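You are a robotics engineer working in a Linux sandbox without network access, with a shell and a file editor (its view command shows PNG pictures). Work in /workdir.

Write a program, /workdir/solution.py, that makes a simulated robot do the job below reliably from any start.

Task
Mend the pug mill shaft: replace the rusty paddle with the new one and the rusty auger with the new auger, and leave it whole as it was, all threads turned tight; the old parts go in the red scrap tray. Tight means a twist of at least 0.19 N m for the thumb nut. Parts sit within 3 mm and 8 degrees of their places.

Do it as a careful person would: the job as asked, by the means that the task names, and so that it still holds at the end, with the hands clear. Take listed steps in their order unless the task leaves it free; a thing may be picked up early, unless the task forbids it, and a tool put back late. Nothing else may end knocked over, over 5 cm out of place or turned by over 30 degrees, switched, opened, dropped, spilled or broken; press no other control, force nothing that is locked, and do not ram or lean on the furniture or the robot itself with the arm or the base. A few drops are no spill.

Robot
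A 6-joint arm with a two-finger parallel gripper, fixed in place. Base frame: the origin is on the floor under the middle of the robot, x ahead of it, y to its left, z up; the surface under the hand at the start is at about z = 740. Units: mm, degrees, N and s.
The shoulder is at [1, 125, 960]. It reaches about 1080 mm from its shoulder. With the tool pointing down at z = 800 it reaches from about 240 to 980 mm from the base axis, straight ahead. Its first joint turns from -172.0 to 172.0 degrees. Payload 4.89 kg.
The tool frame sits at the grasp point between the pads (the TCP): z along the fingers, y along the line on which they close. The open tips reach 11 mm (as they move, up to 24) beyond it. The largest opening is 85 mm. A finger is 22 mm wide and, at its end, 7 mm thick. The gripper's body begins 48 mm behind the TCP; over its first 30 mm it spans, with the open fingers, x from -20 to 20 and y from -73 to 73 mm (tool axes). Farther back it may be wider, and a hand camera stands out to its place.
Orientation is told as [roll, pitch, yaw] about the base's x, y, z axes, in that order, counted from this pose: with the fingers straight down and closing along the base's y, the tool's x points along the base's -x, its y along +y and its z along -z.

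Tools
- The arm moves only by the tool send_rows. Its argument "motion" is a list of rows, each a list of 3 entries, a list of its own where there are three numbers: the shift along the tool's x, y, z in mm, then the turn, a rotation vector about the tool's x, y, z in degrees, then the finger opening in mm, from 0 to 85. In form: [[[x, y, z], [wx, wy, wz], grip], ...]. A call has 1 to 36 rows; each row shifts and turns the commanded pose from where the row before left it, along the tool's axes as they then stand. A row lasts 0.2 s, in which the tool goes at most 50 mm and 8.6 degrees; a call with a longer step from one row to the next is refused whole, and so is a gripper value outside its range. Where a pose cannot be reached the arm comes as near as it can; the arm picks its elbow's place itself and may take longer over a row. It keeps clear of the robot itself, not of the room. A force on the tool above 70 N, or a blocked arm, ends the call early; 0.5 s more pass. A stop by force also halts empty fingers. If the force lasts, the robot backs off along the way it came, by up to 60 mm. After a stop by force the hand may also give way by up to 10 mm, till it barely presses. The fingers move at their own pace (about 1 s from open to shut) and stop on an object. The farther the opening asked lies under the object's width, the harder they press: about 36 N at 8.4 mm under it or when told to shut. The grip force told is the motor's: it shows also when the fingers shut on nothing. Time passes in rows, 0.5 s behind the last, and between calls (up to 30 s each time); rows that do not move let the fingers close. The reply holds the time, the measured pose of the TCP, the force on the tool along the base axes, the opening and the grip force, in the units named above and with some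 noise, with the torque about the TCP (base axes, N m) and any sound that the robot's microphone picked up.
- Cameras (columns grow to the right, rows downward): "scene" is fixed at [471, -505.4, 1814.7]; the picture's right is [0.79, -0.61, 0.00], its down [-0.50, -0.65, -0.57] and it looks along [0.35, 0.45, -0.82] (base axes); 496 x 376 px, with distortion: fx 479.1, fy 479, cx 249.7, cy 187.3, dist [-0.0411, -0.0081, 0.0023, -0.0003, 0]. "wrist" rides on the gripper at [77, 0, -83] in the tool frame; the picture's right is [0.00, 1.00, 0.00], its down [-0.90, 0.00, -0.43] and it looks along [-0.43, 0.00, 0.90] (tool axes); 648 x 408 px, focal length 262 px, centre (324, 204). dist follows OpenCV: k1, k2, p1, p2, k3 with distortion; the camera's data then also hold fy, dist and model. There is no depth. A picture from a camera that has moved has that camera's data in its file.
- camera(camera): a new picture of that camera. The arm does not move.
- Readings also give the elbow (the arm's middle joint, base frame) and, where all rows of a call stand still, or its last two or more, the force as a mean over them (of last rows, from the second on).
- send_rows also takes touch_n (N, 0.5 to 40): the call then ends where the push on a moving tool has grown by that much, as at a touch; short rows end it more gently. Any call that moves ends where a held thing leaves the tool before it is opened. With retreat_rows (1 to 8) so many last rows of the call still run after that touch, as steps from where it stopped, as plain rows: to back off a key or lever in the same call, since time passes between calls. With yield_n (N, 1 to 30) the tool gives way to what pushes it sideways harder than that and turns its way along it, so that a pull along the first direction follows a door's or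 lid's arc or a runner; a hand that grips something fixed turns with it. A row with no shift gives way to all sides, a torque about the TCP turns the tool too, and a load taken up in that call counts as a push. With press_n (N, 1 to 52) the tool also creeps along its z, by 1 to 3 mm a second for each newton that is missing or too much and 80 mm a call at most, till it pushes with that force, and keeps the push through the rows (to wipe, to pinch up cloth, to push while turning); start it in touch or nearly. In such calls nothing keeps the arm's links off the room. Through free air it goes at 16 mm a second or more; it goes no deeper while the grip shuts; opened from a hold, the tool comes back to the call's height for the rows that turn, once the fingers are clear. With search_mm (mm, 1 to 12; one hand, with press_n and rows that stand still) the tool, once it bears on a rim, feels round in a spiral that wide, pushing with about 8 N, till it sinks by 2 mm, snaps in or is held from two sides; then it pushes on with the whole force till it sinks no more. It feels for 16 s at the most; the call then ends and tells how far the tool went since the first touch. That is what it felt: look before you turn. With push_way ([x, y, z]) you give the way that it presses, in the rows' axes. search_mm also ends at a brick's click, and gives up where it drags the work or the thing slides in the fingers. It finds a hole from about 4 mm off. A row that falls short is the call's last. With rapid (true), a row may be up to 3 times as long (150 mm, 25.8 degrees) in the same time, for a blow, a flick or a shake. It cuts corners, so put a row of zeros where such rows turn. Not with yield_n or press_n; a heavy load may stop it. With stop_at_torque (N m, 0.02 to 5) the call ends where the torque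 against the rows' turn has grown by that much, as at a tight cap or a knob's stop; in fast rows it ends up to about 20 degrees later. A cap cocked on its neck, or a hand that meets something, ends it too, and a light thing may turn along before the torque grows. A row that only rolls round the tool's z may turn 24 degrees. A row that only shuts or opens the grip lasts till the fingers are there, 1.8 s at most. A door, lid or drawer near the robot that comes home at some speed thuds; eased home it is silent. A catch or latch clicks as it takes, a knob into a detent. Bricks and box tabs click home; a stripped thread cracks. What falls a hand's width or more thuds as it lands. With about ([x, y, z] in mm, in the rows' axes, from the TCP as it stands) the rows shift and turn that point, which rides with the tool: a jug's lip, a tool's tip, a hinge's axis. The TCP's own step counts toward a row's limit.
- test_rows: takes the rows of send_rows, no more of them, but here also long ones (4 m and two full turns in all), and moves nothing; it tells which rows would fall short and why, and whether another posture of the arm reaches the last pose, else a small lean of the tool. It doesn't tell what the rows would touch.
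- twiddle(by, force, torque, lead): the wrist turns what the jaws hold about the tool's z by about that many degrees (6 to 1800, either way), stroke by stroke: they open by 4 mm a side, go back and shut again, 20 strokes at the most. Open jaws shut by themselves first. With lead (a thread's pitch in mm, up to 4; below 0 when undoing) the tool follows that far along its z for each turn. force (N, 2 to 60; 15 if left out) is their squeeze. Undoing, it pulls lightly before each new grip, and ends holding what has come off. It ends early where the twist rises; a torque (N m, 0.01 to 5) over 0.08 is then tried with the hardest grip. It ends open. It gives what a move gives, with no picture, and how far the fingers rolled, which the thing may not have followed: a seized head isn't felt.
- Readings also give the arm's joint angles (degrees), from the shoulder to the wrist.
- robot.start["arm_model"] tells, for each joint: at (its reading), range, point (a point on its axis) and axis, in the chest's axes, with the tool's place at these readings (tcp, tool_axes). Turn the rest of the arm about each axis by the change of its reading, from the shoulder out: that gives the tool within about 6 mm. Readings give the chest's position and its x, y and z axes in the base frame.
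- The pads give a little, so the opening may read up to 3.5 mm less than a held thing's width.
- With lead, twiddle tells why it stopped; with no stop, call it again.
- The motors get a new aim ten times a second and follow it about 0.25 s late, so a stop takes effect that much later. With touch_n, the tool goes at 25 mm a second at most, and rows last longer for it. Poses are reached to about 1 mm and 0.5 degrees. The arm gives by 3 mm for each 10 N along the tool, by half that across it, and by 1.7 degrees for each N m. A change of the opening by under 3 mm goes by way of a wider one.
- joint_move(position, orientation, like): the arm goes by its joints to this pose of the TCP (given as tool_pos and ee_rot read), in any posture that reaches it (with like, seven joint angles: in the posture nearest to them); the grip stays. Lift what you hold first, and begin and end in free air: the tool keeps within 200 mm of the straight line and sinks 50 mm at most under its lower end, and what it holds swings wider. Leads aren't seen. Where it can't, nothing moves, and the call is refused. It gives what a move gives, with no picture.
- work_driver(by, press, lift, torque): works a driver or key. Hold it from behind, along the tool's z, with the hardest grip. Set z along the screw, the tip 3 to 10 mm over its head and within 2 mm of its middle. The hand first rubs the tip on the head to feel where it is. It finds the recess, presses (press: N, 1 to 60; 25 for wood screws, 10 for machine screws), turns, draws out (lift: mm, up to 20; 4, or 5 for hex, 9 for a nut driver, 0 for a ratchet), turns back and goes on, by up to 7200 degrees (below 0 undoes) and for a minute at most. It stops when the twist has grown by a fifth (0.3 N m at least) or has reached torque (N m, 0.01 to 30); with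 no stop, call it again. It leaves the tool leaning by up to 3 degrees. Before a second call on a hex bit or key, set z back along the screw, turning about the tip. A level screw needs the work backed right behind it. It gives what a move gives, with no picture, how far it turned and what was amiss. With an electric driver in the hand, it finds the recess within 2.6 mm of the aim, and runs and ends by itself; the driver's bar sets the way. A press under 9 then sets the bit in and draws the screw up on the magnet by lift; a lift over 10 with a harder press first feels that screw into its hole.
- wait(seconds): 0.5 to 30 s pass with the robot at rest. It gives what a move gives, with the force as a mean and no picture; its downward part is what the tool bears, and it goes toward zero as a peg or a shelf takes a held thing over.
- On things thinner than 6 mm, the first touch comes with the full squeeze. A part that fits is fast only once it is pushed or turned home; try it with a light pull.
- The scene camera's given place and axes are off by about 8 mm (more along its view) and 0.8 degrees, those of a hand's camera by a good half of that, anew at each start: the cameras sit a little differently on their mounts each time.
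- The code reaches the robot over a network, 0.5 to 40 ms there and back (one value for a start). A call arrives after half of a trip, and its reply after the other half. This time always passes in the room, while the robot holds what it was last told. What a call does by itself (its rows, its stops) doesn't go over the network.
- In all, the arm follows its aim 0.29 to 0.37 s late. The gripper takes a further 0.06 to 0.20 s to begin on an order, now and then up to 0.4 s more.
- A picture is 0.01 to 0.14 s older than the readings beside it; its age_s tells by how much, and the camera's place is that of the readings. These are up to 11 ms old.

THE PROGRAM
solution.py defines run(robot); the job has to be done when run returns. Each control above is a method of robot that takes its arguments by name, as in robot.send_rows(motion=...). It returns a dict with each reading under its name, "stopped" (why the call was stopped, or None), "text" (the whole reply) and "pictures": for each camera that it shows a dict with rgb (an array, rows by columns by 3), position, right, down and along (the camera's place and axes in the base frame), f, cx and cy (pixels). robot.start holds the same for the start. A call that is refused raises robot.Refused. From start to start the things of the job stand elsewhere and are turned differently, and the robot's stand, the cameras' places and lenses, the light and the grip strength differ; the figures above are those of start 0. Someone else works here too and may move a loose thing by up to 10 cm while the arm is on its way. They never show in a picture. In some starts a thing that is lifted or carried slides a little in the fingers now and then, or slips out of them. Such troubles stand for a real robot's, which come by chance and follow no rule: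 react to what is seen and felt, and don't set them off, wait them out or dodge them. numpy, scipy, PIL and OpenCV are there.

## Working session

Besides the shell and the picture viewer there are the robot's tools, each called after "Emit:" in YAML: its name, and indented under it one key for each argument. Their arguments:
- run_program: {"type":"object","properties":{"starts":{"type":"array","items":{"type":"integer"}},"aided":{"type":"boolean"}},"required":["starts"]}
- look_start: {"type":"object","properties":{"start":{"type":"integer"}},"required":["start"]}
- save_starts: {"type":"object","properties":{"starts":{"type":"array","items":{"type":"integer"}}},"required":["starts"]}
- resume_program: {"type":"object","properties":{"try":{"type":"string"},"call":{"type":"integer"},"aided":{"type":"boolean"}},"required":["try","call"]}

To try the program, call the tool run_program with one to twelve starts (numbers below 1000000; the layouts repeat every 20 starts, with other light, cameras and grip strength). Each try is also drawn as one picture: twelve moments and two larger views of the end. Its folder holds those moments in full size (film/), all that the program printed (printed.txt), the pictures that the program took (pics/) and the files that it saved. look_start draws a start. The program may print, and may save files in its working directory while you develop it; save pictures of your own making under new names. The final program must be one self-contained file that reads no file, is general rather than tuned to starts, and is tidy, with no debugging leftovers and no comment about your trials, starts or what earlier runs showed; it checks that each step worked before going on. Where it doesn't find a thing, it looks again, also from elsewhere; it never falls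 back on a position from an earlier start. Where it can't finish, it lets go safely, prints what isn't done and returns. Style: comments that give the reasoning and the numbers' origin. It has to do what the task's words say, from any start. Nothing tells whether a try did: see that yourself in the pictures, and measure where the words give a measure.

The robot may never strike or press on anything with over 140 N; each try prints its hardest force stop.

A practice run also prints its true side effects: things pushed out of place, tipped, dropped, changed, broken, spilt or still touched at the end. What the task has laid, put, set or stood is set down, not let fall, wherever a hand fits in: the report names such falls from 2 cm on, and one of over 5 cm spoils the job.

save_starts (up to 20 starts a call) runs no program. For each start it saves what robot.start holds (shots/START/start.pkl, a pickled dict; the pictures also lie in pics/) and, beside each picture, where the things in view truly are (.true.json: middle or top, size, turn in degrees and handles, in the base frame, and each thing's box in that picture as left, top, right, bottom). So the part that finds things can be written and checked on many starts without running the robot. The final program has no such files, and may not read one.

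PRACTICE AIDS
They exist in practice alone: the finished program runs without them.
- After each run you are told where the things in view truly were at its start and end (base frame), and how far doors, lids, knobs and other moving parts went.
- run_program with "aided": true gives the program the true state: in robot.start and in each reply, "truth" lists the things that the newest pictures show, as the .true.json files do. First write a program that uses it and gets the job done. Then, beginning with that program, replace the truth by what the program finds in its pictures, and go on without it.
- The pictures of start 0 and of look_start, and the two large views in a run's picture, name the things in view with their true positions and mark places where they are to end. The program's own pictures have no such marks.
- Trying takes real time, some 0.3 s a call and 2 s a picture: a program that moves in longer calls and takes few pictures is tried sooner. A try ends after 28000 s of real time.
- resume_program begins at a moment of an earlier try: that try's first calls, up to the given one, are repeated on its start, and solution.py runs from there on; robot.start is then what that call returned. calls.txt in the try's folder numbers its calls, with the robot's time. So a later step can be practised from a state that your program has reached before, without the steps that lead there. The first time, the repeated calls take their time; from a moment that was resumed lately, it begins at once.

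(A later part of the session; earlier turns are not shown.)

View /workdir/pics/m_scene0.png

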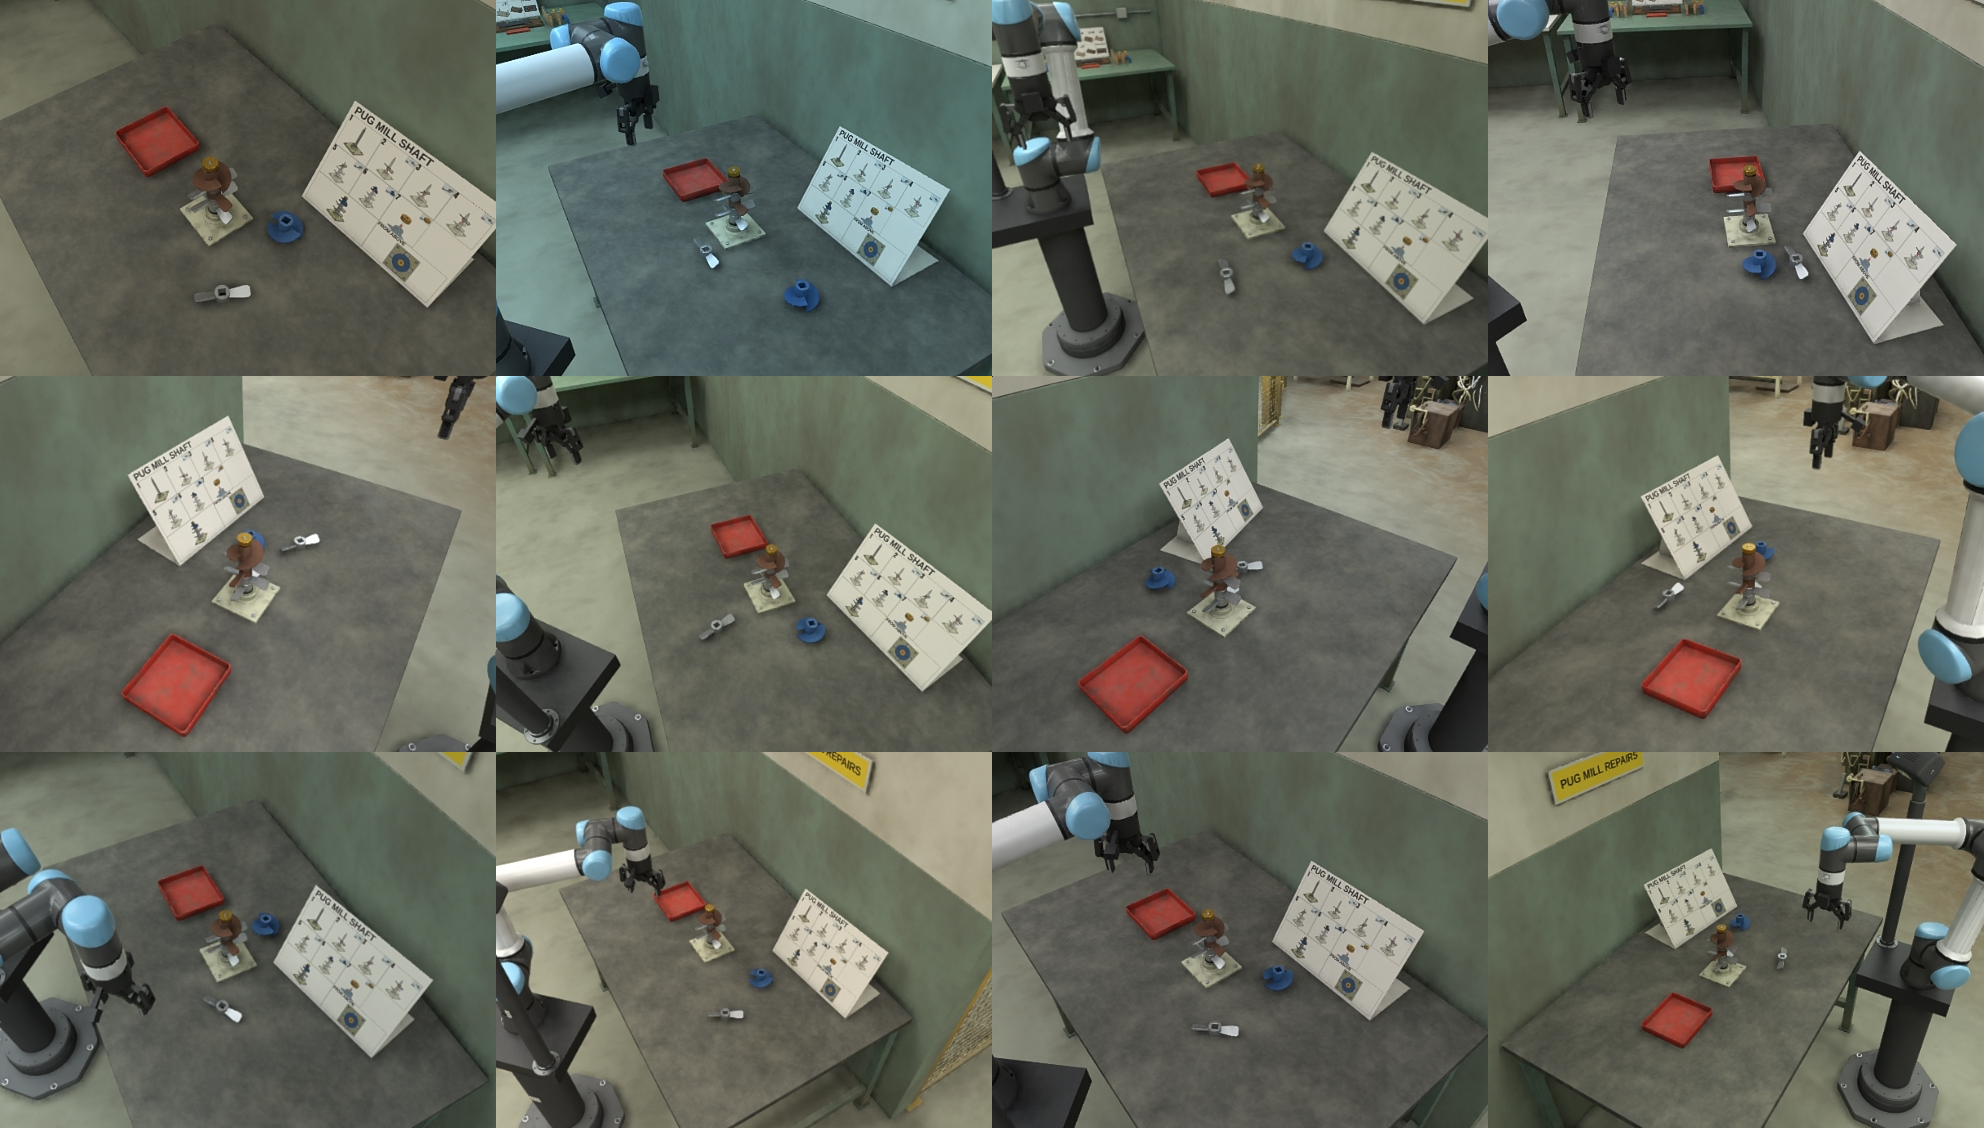

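View /workdir/pics/m_scene1.png

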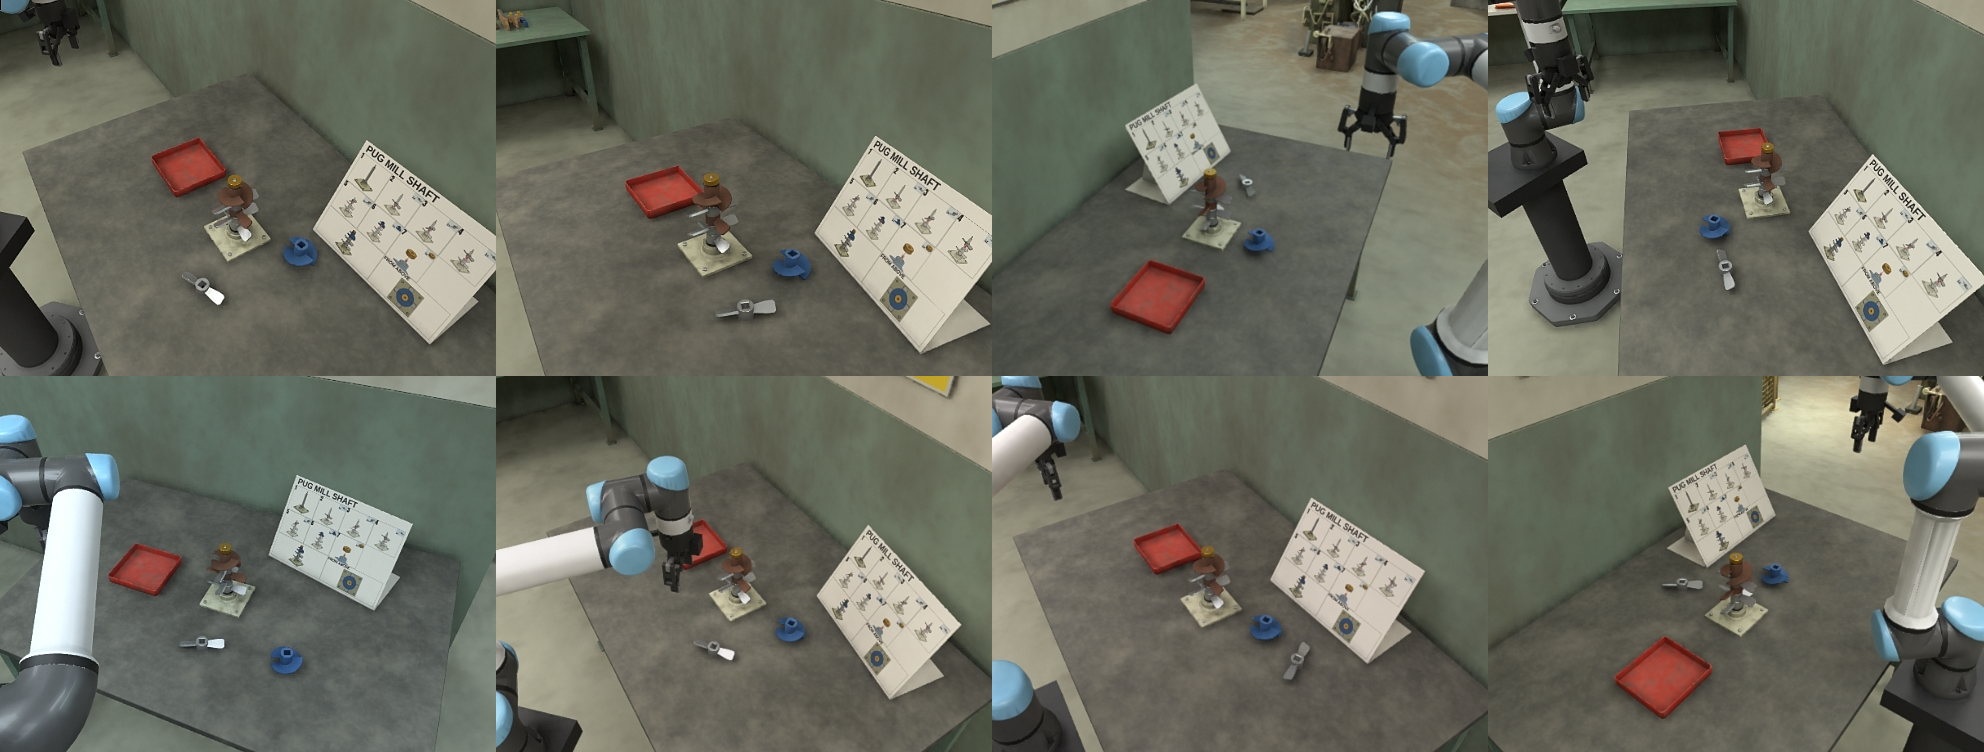

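View /workdir/pics/m_wrist0.png

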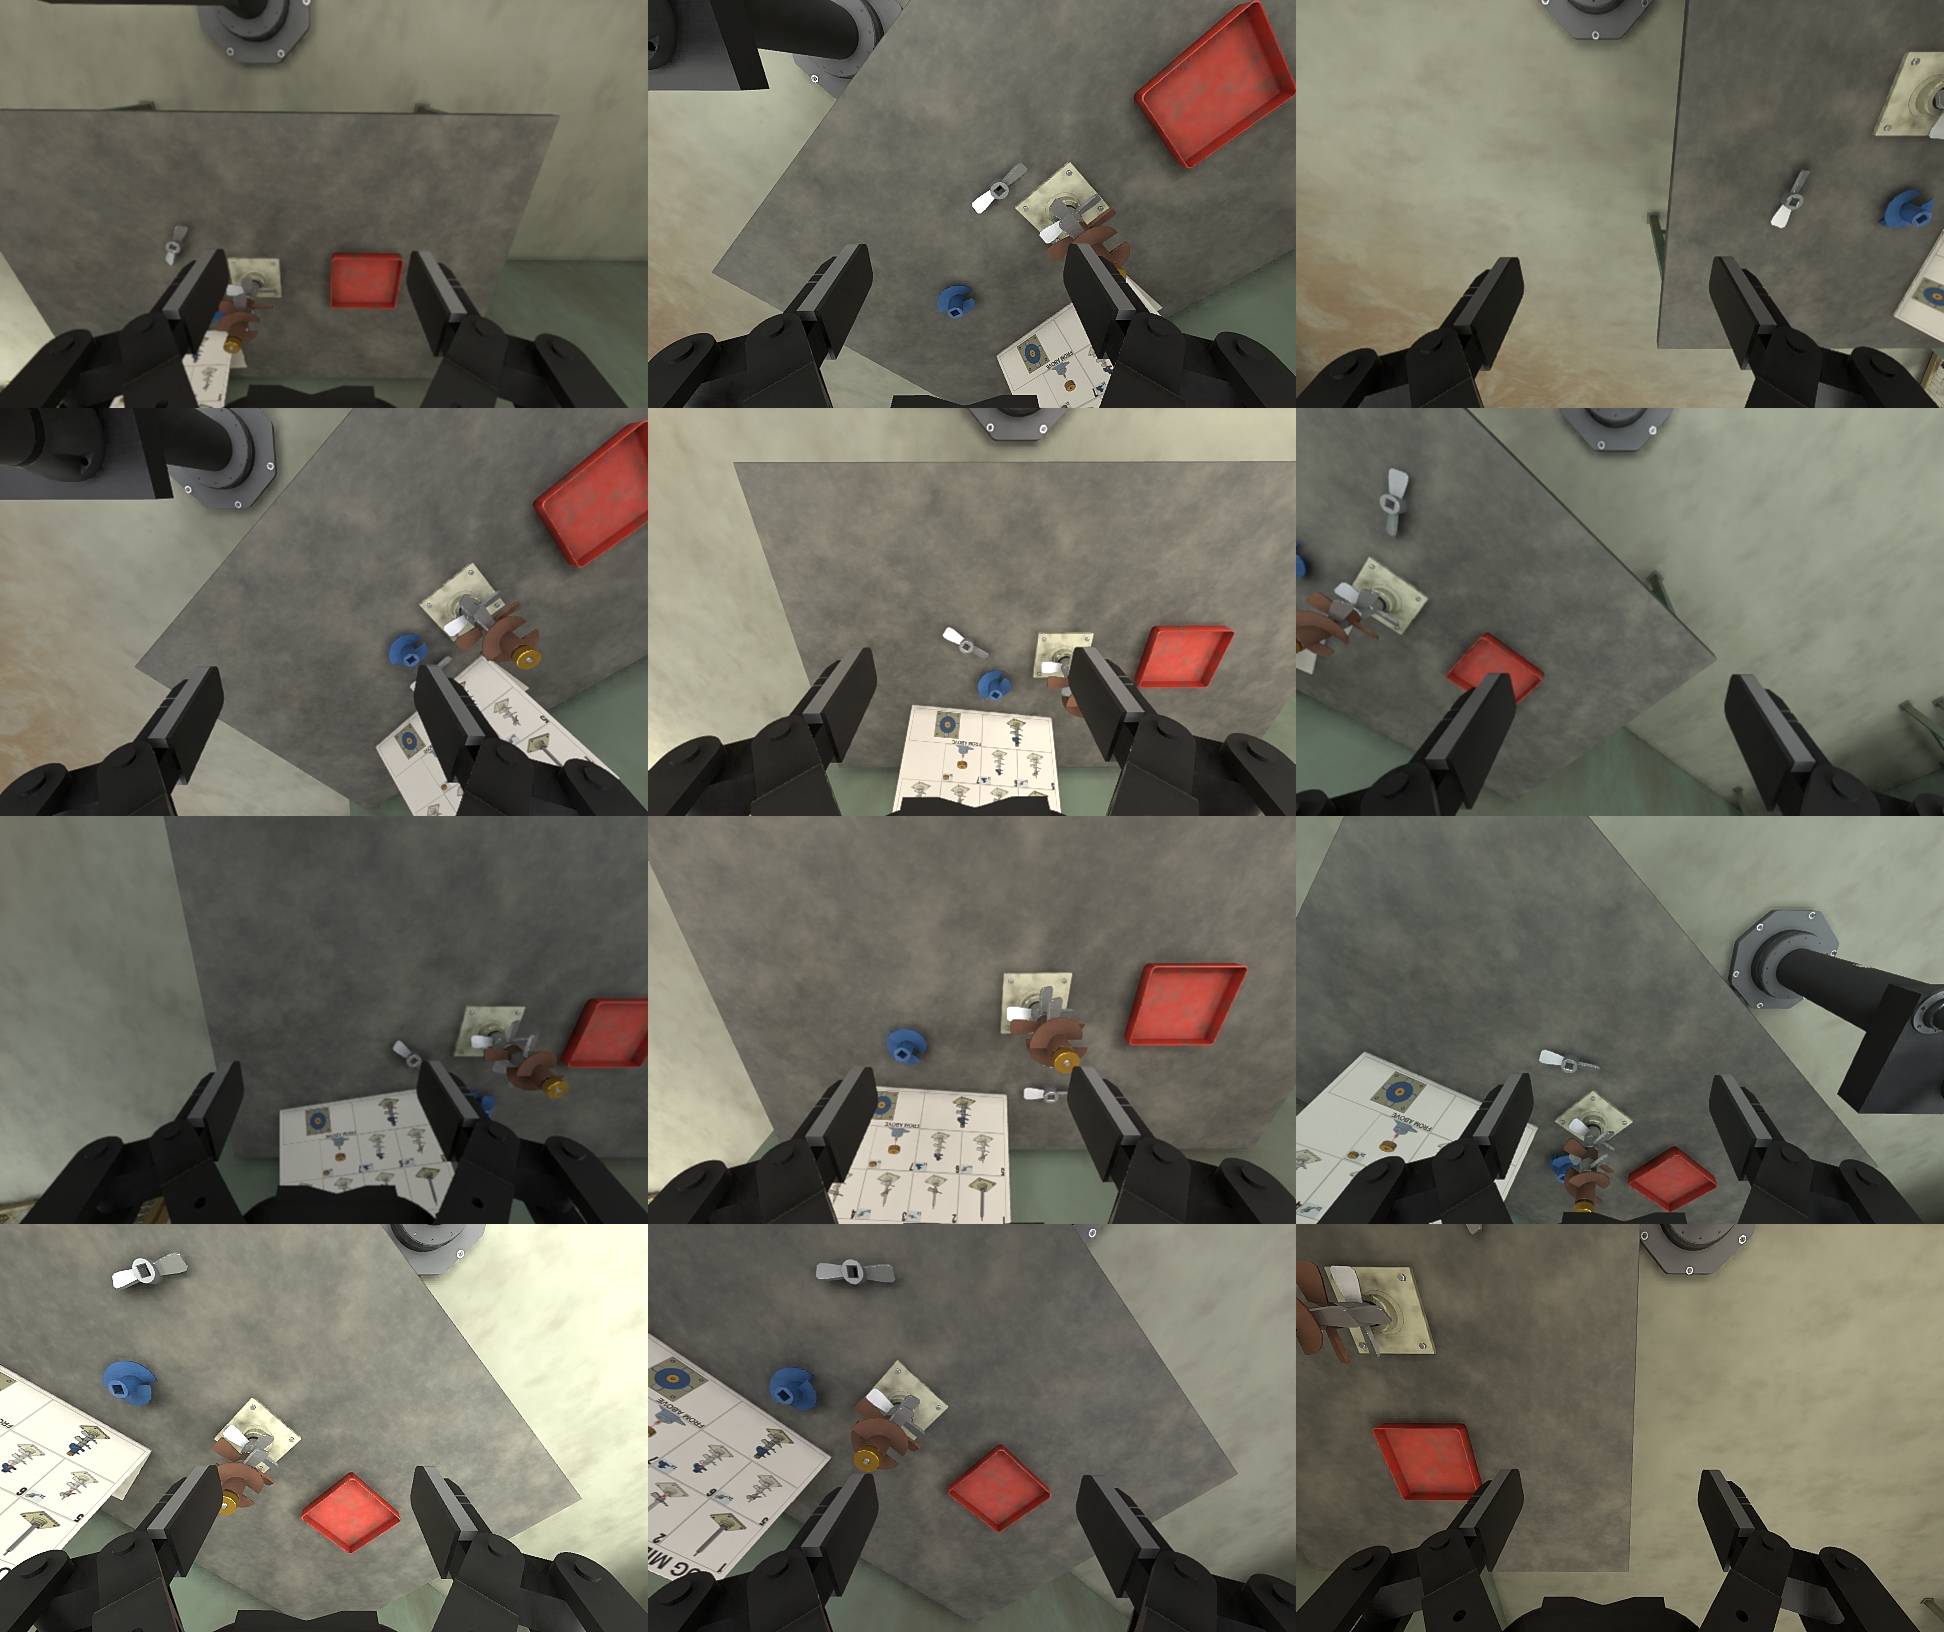

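```bash
cd /workdir; mkdir -p dev; cat > dev/base.py <<'E'
import numpy as np, pickle, json
from scipy.spatial.transform import Rotation as Rot
R0=np.diag([-1.,1.,-1.])
def rpy2R(r): return Rot.from_euler('xyz',r,degrees=True).as_matrix()@R0
def R2rpy(R): return Rot.from_matrix(R@R0).as_euler('xyz',degrees=True)
def down(yaw,pitch=0): return rpy2R([0,pitch,yaw])
class Arm:
    def __init__(s,robot):
        s.r=robot; s.n=0; s.take(robot.start); s.grip=85 if robot.start['width']>80 else None
    def take(s,o):
        s.o=o; s.p=np.array(o['tool_pos'],float); s.R=rpy2R(o['ee_rot']); return o
    def rows(s,p,R,grip,step=45,turn=8):
        d=np.asarray(p,float)-s.p; w=Rot.from_matrix(s.R.T@R).as_rotvec(degrees=True)
        n=int(max(1,np.ceil(np.linalg.norm(d)/step),np.ceil(np.linalg.norm(w)/turn)))
        out=[];Rc=s.R.copy()
        for i in range(n):
            out.append([list(map(float,Rc.T@d/n)),list(map(float,w/n)),float(grip)])
            Rc=Rc@Rot.from_rotvec(w/n,degrees=True).as_matrix()
        return out
    def send(s,rows,**k):
        o=s.take(s.r.send_rows(motion=rows,**k)); s.log(); return o
    def log(s,tag=''):
        o=s.o
        extra=[l for l in o['text'].split('\n') if l.split(':')[0] not in('t','tool_pos','ee_rot','contact_force','moment','width','grasp_force','joint angles','elbow','chest position','chest axes')]
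        print(tag,'t',o['t'],o['tool_pos'],o['ee_rot'],'F',o['contact_force'],'M',o['moment'],'w',o['width'],o['grasp_force'],'stop',o['stopped'],extra)
    def move(s,p=None,R=None,grip=None,step=45,turn=8,still=0,**k):
        if grip is not None: s.grip=grip
        rows=s.rows(s.p if p is None else p,s.R if R is None else R,s.grip,step,turn)
        rows+=[[[0,0,0],[0,0,0],s.grip]]*still
        for i in range(0,len(rows),36):
            o=s.send(rows[i:i+36],**k)
            if o['stopped']: break
        return o
    def hand(s,g,n=1,**k):
        s.grip=g; return s.send([[[0,0,0],[0,0,0],g]]*n,**k)
    def snap(s,name,cam='wrist'):
        o=s.r.camera(camera=cam); pic=dict(o['pictures'][cam]); pic['tool_pos']=s.p; pic['tool_R']=s.R; pic['truth']=o.get('truth'); pic['width']=s.o['width']
        pickle.dump(pic,open(f'{name}.pkl','wb')); return o
E
cat > dev/e1.py <<'E'
def run(robot):
    a=Arm(robot)
    print(robot.start.keys()); print(robot.start['truth'])
    S=np.array([800,100,0.])
    o=a.move([760,100,1060],down(0)); print(o.keys(), o['pictures'].keys()); print(o['text'])
    o=a.snap('a0'); print(o['text'],o.keys())
    a.move([800,100,1010],down(0)); a.snap('a1')
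    a.move([850,100,1020],down(0,25)); a.snap('a2')
    a.move([700,100,1020],down(0,0));
    a.move([700,100,900],down(0,-45)); a.snap('a3')
    a.move([700,100,850],down(0,-30)); a.snap('a4')
    a.move([700,100,1020],down(0,0))
    a.move([683,-99,1020],down(0,0))
    a.move([683,-99,830],down(-28,0)); a.snap('p0')
    a.move([683,-99,830],down(62,0)); a.snap('p1')
    a.move([683,-99,1020],down(0,0))
    a.move([915,-47,1020],down(0,0));a.snap('g0')
    a.move([905,-47,850],down(0,0));a.snap('g1')
    a.move([880,-150,1020],down(0,0))
    a.move([900,-200,980],down(0,-20));a.snap('c0')
    a.move([900,-200,900],down(0,-20));a.snap('c1')
    a.snap('s','scene')
E
cat dev/base.py dev/e1.py > solution.py
```

```text
(no output)
```

Emit:
run_program:
  starts: [0]
  aided: true

```text
start 0: the program ran to its end; ended at 28 s after 28 calls; force stops 0; side effects: none; picture: runs/002_start0/film.png
truly, at the start (base frame, mm): paddle middle [800.0, 100.0, 794.0], turned -90.0 degrees; paddle middle [800.0, 100.0, 822.0], turned 0.0 degrees; paddle middle [683.0, -99.0, 754.0], turned 152.0 degrees; paddle middle [800.0, 100.0, 878.0], turned 0.0 degrees; auger middle [915.0, -47.0, 767.0], turned -73.0 degrees; thumb nut middle [800.0, 100.0, 955.0], turned -90.0 degrees; rusty paddle middle [800.0, 100.0, 850.0], turned -90.0 degrees; rusty auger middle [800.0, 100.0, 919.0], turned -90.0 degrees; red scrap tray top [800.0, 410.0, 744.0], turned -90.0 degrees
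truly, at the end (base frame, mm): paddle middle [800.0, 100.0, 794.0], turned -90.0 degrees; paddle middle [800.0, 100.0, 822.0], turned 0.0 degrees; paddle middle [800.0, 100.0, 878.0], turned 0.0 degrees; auger middle [915.0, -47.0, 767.0], turned -73.0 degrees; thumb nut middle [800.0, 100.0, 955.0], turned -90.0 degrees; rusty paddle middle [800.0, 100.0, 850.0], turned -90.0 degrees; rusty auger middle [800.0, 100.0, 919.0], turned -90.0 degrees; red scrap tray top [800.0, 410.0, 744.0], turned -90.0 degrees; leaflet middle [1130.0, -193.0, 873.0], turned -86.0 degrees
0.01, 0.03] w 85.3 0.1 stop None ['out of reach, approached as far as the arm can: row 4 (row 4: joint 3 at its end (1 is at the shoulder); short by 14.0 mm and 6.0 degrees)', "joints allow a turn about the tool's z of: [170.0, -170.0]"]
 t 7.3 [700.8, 97.1, 1020.6] [-0.1, 0.2, -0.1] F [-1.1, -0.1, 0.2] M [-0.01, -0.01, -0.03] w 85.3 0.0 stop None ["joints allow a turn about the tool's z of: [170.0, -170.0]"]
 t 9.2 [698.5, 101.7, 900.8] [0.3, -45.0, -0.2] F [0.5, -0.5, -0.4] M [0.03, -0.05, -0.01] w 85.3 0.1 stop None ["joints allow a turn about the tool's z of: [170.0, -170.0]"]
 t 10.3 [698.8, 100.1, 850.7] [0.1, -30.1, 0.0] F [-0.3, -0.1, 1.0] M [-0.03, -0.02, 0.0] w 85.3 0.0 stop None ["joints allow a turn about the tool's z of: [170.0, -170.0]"]
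 t 11.7 [701.7, 102.0, 1021.1] [0.0, -0.1, 0.1] F [0.3, -1.2, -0.5] M [-0.01, 0.02, 0.0] w 85.3 0.1 stop None ["joints allow a turn about the tool's z of: [170.0, -170.0]"]
 t 13.4 [682.8, -101.8, 1017.9] [0.1, 0.2, 0.1] F [-0.6, -0.2, -0.2] M [0.05, 0.03, 0.0] w 85.3 0.1 stop None ["joints allow a turn about the tool's z of: [190.0, -150.0]"]
 t 15.1 [684.8, -99.1, 830.0] [-0.3, 0.3, -28.2] F [0.0, -0.2, 0.2] M [-0.02, 0.01, -0.01] w 85.3 0.1 stop None ["joints allow a turn about the tool's z of: [160.0, -180.0]"]
 t 18.2 [681.7, -97.9, 829.3] [-0.2, -0.2, 61.9] F [0.2, 0.3, 0.5] M [-0.01, 0.03, 0.02] w 85.3 0.0 stop None ["joints allow a turn about the tool's z of: [250.0, -90.0]"]
 t 20.4 [680.0, -99.2, 1021.6] [-0.2, -0.4, 0.0] F [0.8, 0.9, 0.2] M [-0.01, 0.05, 0.03] w 85.3 0.1 stop None ["joints allow a turn about the tool's z of: [190.0, -150.0]"]
 t 22.3 [919.4, -47.9, 1016.8] [-0.1, 0.2, 0.1] F [-0.2, 0.5, -0.4] M [-0.02, 0.01, 0.02] w 85.3 0.1 stop None ["joints allow a turn about the tool's z of: [180.0, -160.0]"]
 t 23.8 [902.9, -44.3, 849.9] [0.0, 0.3, 0.1] F [0.6, -0.2, 0.4] M [0.01, -0.01, -0.01] w 85.3 0.0 stop None ["joints allow a turn about the tool's z of: [180.0, -160.0]"]
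 t 25.5 [878.6, -152.3, 1020.9] [0.0, -0.1, 0.1] F [0.1, -0.2, 0.8] M [-0.02, -0.05, 0.0] w 85.3 0.0 stop None ["joints allow a turn about the tool's z of: [190.0, -150.0]"]
 t 26.8 [900.0, -198.8, 980.4] [0.3, -19.9, -0.3] F [-0.6, 0.0, -0.1] M [-0.02, 0.02, 0.01] w 85.3 0.1 stop None ["joints allow a turn about the tool's z of: [190.0, -150.0]"]
 t 27.9 [901.1, -200.7, 901.1] [0.1, -20.2, -0.2] F [-0.3, -0.5, 0.0] M [-0.02, -0.01, 0.0] w 85.3 0.0 stop None ["joints allow a turn about the tool's z of: [190.0, -150.0]"]
```

```bash
cd /workdir; ls runs runs/002_start0 runs/002_start0/pics; head -c 5000 runs/002_start0/printed.txt | cut -c1-700; cat runs/002_start0/calls.txt | cut -c1-150| head
cat > dev/mont.py <<'E'
import sys,pickle,numpy as np,cv2
# usage: mont.py out cols scale files...
out,cols,sc=sys.argv[1],int(sys.argv[2]),float(sys.argv[3])
ims=[]
for f in sys.argv[4:]:
    crop=None
    if ':' in f: f,c=f.split(':'); crop=list(map(int,c.split(',')))
    im=pickle.load(open(f,'rb'))['rgb'][...,::-1] if f.endswith('pkl') else cv2.imread(f)
    if crop: im=im[crop[1]:crop[3],crop[0]:crop[2]]
    im=cv2.resize(np.ascontiguousarray(im),None,fx=sc,fy=sc,interpolation=cv2.INTER_CUBIC if sc>=1 else cv2.INTER_AREA)
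    cv2.putText(im,f.replace('runs/','')[-40:],(3,12),0,0.4,(0,255,255),1)
    ims.append(im)
H=max(i.shape[0] for i in ims);W=max(i.shape[1] for i in ims)
M=np.zeros((H*((len(ims)+cols-1)//cols),W*cols,3),np.uint8)
for k,i in enumerate(ims): M[k//cols*H:k//cols*H+i.shape[0],k%cols*W:k%cols*W+i.shape[1]]=i
cv2.imwrite(out,M)
E
R=runs/002_start0; python3 dev/mont.py pics/v.png 2 1.5 $R/{a0,a1,a2,a3,a4,p0}.pkl;  python3 dev/mont.py pics/v2.png 2 1.5 $R/{p1,g0,g1,c0,c1}.pkl
```

```text
runs:
002_start0

runs/002_start0:
a0.pkl
a1.pkl
a2.pkl
a3.pkl
a4.pkl
c0.pkl
c1.pkl
calls.txt
film
film.png
g0.pkl
g1.pkl
p0.pkl
p1.pkl
pics
printed.txt
s.pkl
solution.py

runs/002_start0/pics:
000_scene.json
000_scene.png
000_wrist.json
000_wrist.png
002_wrist.json
002_wrist.png
004_wrist.json
004_wrist.png
007_wrist.json
007_wrist.png
010_wrist.json
010_wrist.png
012_wrist.json
012_wrist.png
017_wrist.json
017_wrist.png
020_wrist.json
020_wrist.png
023_wrist.json
023_wrist.png
026_wrist.json
026_wrist.png
029_wrist.json
029_wrist.png
031_wrist.json
031_wrist.png
032_scene.json
032_scene.png
dict_keys(['stopped', 'text', 't', 'tool_pos', 'ee_rot', 'contact_force', 'moment', 'width', 'grasp_force', 'joint angles', 'elbow', 'chest position', 'chest axes', 'truth', 'pictures', 'arm_model'])
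[{'name': 'paddle', 'centre': [800.0, 100.0, 794.0], 'size': [132.0, 36.0, 28.0], 'yaw': -90.0, 'tilt': 0, 'foot_top_z': [780.0, 808.0]}, {'name': 'paddle', 'centre': [800.0, 100.0, 822.0], 'size': [132.0, 36.0, 28.0], 'yaw': 0.0, 'tilt': 0, 'foot_top_z': [808.0, 836.0]}, {'name': 'paddle', 'centre': [683.0, -99.0, 754.0], 'size': [132.0, 36.0, 28.0], 'yaw': 152.0, 'tilt': 0, 'foot_top_z': [740.0, 768.0]}, {'name': 'paddle', 'centre': [800.0, 100.0, 878.0], 'size': [132.0, 36.0, 28.0], 'yaw': 0.0, 'tilt': 0, 'foot_top_z': [864.0, 892.0]}, {'name': 'auger', 'centre': [915.0, -47.0, 767.0], 'size': [92.0, 92.0, 54.0], 'yaw': -73.0, 'tilt': 0, 'foot_top_z': [740.0, 794.0]}, {'name': 'thumb nut'
 t 2.9 [759.5, 100.4, 1060.2] [0.1, 0.2, 0.0] F [-0.1, -1.2, 0.0] M [0.0, 0.02, 0.03] w 85.3 0.1 stop None ["joints allow a turn about the tool's z of: [170.0, -170.0]"]
dict_keys(['stopped', 'text', 't', 'tool_pos', 'ee_rot', 'contact_force', 'moment', 'width', 'grasp_force', 'joint angles', 'elbow', "joints allow a turn about the tool's z of", 'chest position', 'chest axes', 'truth', 'pictures']) dict_keys([])
t: 2.9
tool_pos: [759.5, 100.4, 1060.2]
ee_rot: [0.1, 0.2, 0.0]
contact_force: [-0.1, -1.2, 0.0]
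moment: [0.0, 0.02, 0.03]
width: 85.3
grasp_force: 0.1
joint angles: [-2.8, 28.7, 0.0, 65.8, 94.3, 90.0, -2.8]
elbow: [263.1, -2.2, 1332.3]
joints allow a turn about the tool's z of: [170.0, -170.0]
chest position: [0.1, -0.3, 960.0]
chest axes: [[1.0, -0.0001, 0.0], [0.0001, 1.0, 0.0], [0.0, 0.0, 1.0]]
taken dict_keys(['stopped', 'text', 'taken', 'truth', 'pictures'])
 t 4.0 [800.4, 100.2, 1009.3] [0.0, 0.1, 0.0] F [0.7, -0.2, 0.0] M [-0.01, 0.03, -0.03] w 85.3 0.0 stop None ["joints allow a turn about the tool's z of: [170.0, -170.0]"]
 t 5.6 [836.9, 100.0, 1017.2] [-0.2, 18.0, 0.0] F [0.1, 0.1, -0.1] M [-0.04, 0.01, 0.03] w 85.3 0.1 stop None ['out of reach, approached as far as the arm can: row 4 (row 4: joint 3 at its end (1 is at the shoulder); short by 14.0 mm and 6.0 degrees)', "joints allow a turn about the tool's z of: [170.0, -170.0]"]
 t 7.3 [700.8, 97.1, 1020.6] [-0.1, 0.2, -0.1] F [-1.1, -0.1, 0.2] M [-0.01, -0.01, -0.03] w 85.3 0.0 stop None ["joints allow a turn about the tool's z of: [170.0, -170.0]"]
 t 9.2 [698.5, 101.7, 900.8] [0.3, -45.0, -0.2] F [0.5, -0.5, -0.4] M [0.03, -0.05, -0.01] w 85.3 0.1 stop None ["joints allow a turn about the tool's z of: [170.0, -170.0]"]
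 t 10.3 [698.8, 100.1, 850.7] [0.1, -30.1, 0.0] F [-0.3, -0.1, 1.0] M [-0.03, -0.02, 0.0] w 85.3 0.0 stop None ["joints allow a turn about the tool's z of: [170.0, -170.0]"]
 t 11.7 [701.7, 102.0, 1021.1] [0.0, -0.1, 0.1] F [0.3, -1.2, -0.5] M [-0.01, 0.02, 0.0] w 85.3 0.1 stop None ["joints allow a turn about the tool's z of: [170.0, -170.0]"]
 t 13.4 [682.8, -101.8, 1017.9] [0.1, 0.2, 0.1] F [-0.6, -0.2, -0.2] M [0.05, 0.03, 0.0] w 85.3 0.1 stop None ["joints allow a turn about the tool's z of: [190.0, -150.0]"]
 t 15.1 [684.8, -99.1, 830.0] [-0.3, 0.3, -28.2] F [0.0, -0.2, 0.2] M [-0.02, 0.01, -0.01] w 85.3 0.1 stop None ["joints allow a turn about the tool's z of: [160.0, -180.0]"]
 t 18.2 [681.7, -97.9, 829.3] [-0.2, -0.2, 61.9] F [0.2, 0.3, 0.5] M [-0.01, 0.03, 0.02] w 85.3 0.0 stop None ["joints allow a turn about the tool's z of: [250.0, -90.0]"]
 t 20.4 [680.0, -99.2, 1021.6] [-0.2, -0.4, 0.0] F [0.8, 0.9, 0.2] M [-0.01, 0.05, 0.03] w 85.3 0.1 stop None ["joints allow a turn about the tool's z of: [190.0, -150.0]"]
 t 22.3 [919.4, -47.9, 1016.8] [-0.1, 0.2, 0.1] F [-0.2, 0.5, -0.4] M [-0.02, 0.01, 0.02] w 85.3 0.1 stop None ["joints allow a turn about the tool's z of: [180.0, -160.0]"]
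 t 23.8 [902.9, -44.3, 849.9] [0.0, 0.3, 0.1] F [0.6, -0.2, 0.4] M [0.01, -0.01, -0.01] w 85.3 0.0 stop None ["joints allow a turn about the tool's z of: [180.0, -160.0]"]
 t 25.5 [878.6, -152.3, 1020.9] [0.0, -0.1, 0.1] F [0.1, -0.2, 0.8] M [-0.02, -0.05, 0.0] w 85.3 0.0 stop None ["joints allow a turn about the tool's z of: [190.0, -150.0]"]
 t 26.8 [900.0, -198.8, 980.4] [0.3, -19.9, -0.3] F [-0.6, 0.0, -0.1] M [-0.02, 0.02, 0.01] w 85.3 0.1 stop None ["joints allow a turn about the tool's z of: [190.0, -150.0]"]
 t 27.9 [901.1, -200.7, 901.1] [0.1, -20.2, -0.2] F [-0.3, -0.5, 0.0] M [-0.02, -0.01, 0.0] w 85.3 0.0 stop None ["joints allow a turn about th
1 2.9 s send_rows
2 2.9 s camera
3 4.0 s send_rows
4 4.0 s camera
5 5.6 s send_rows
6 5.6 s camera
7 7.3 s send_rows
8 9.2 s send_rows
9 9.2 s camera
10 10.3 s send_rows
```

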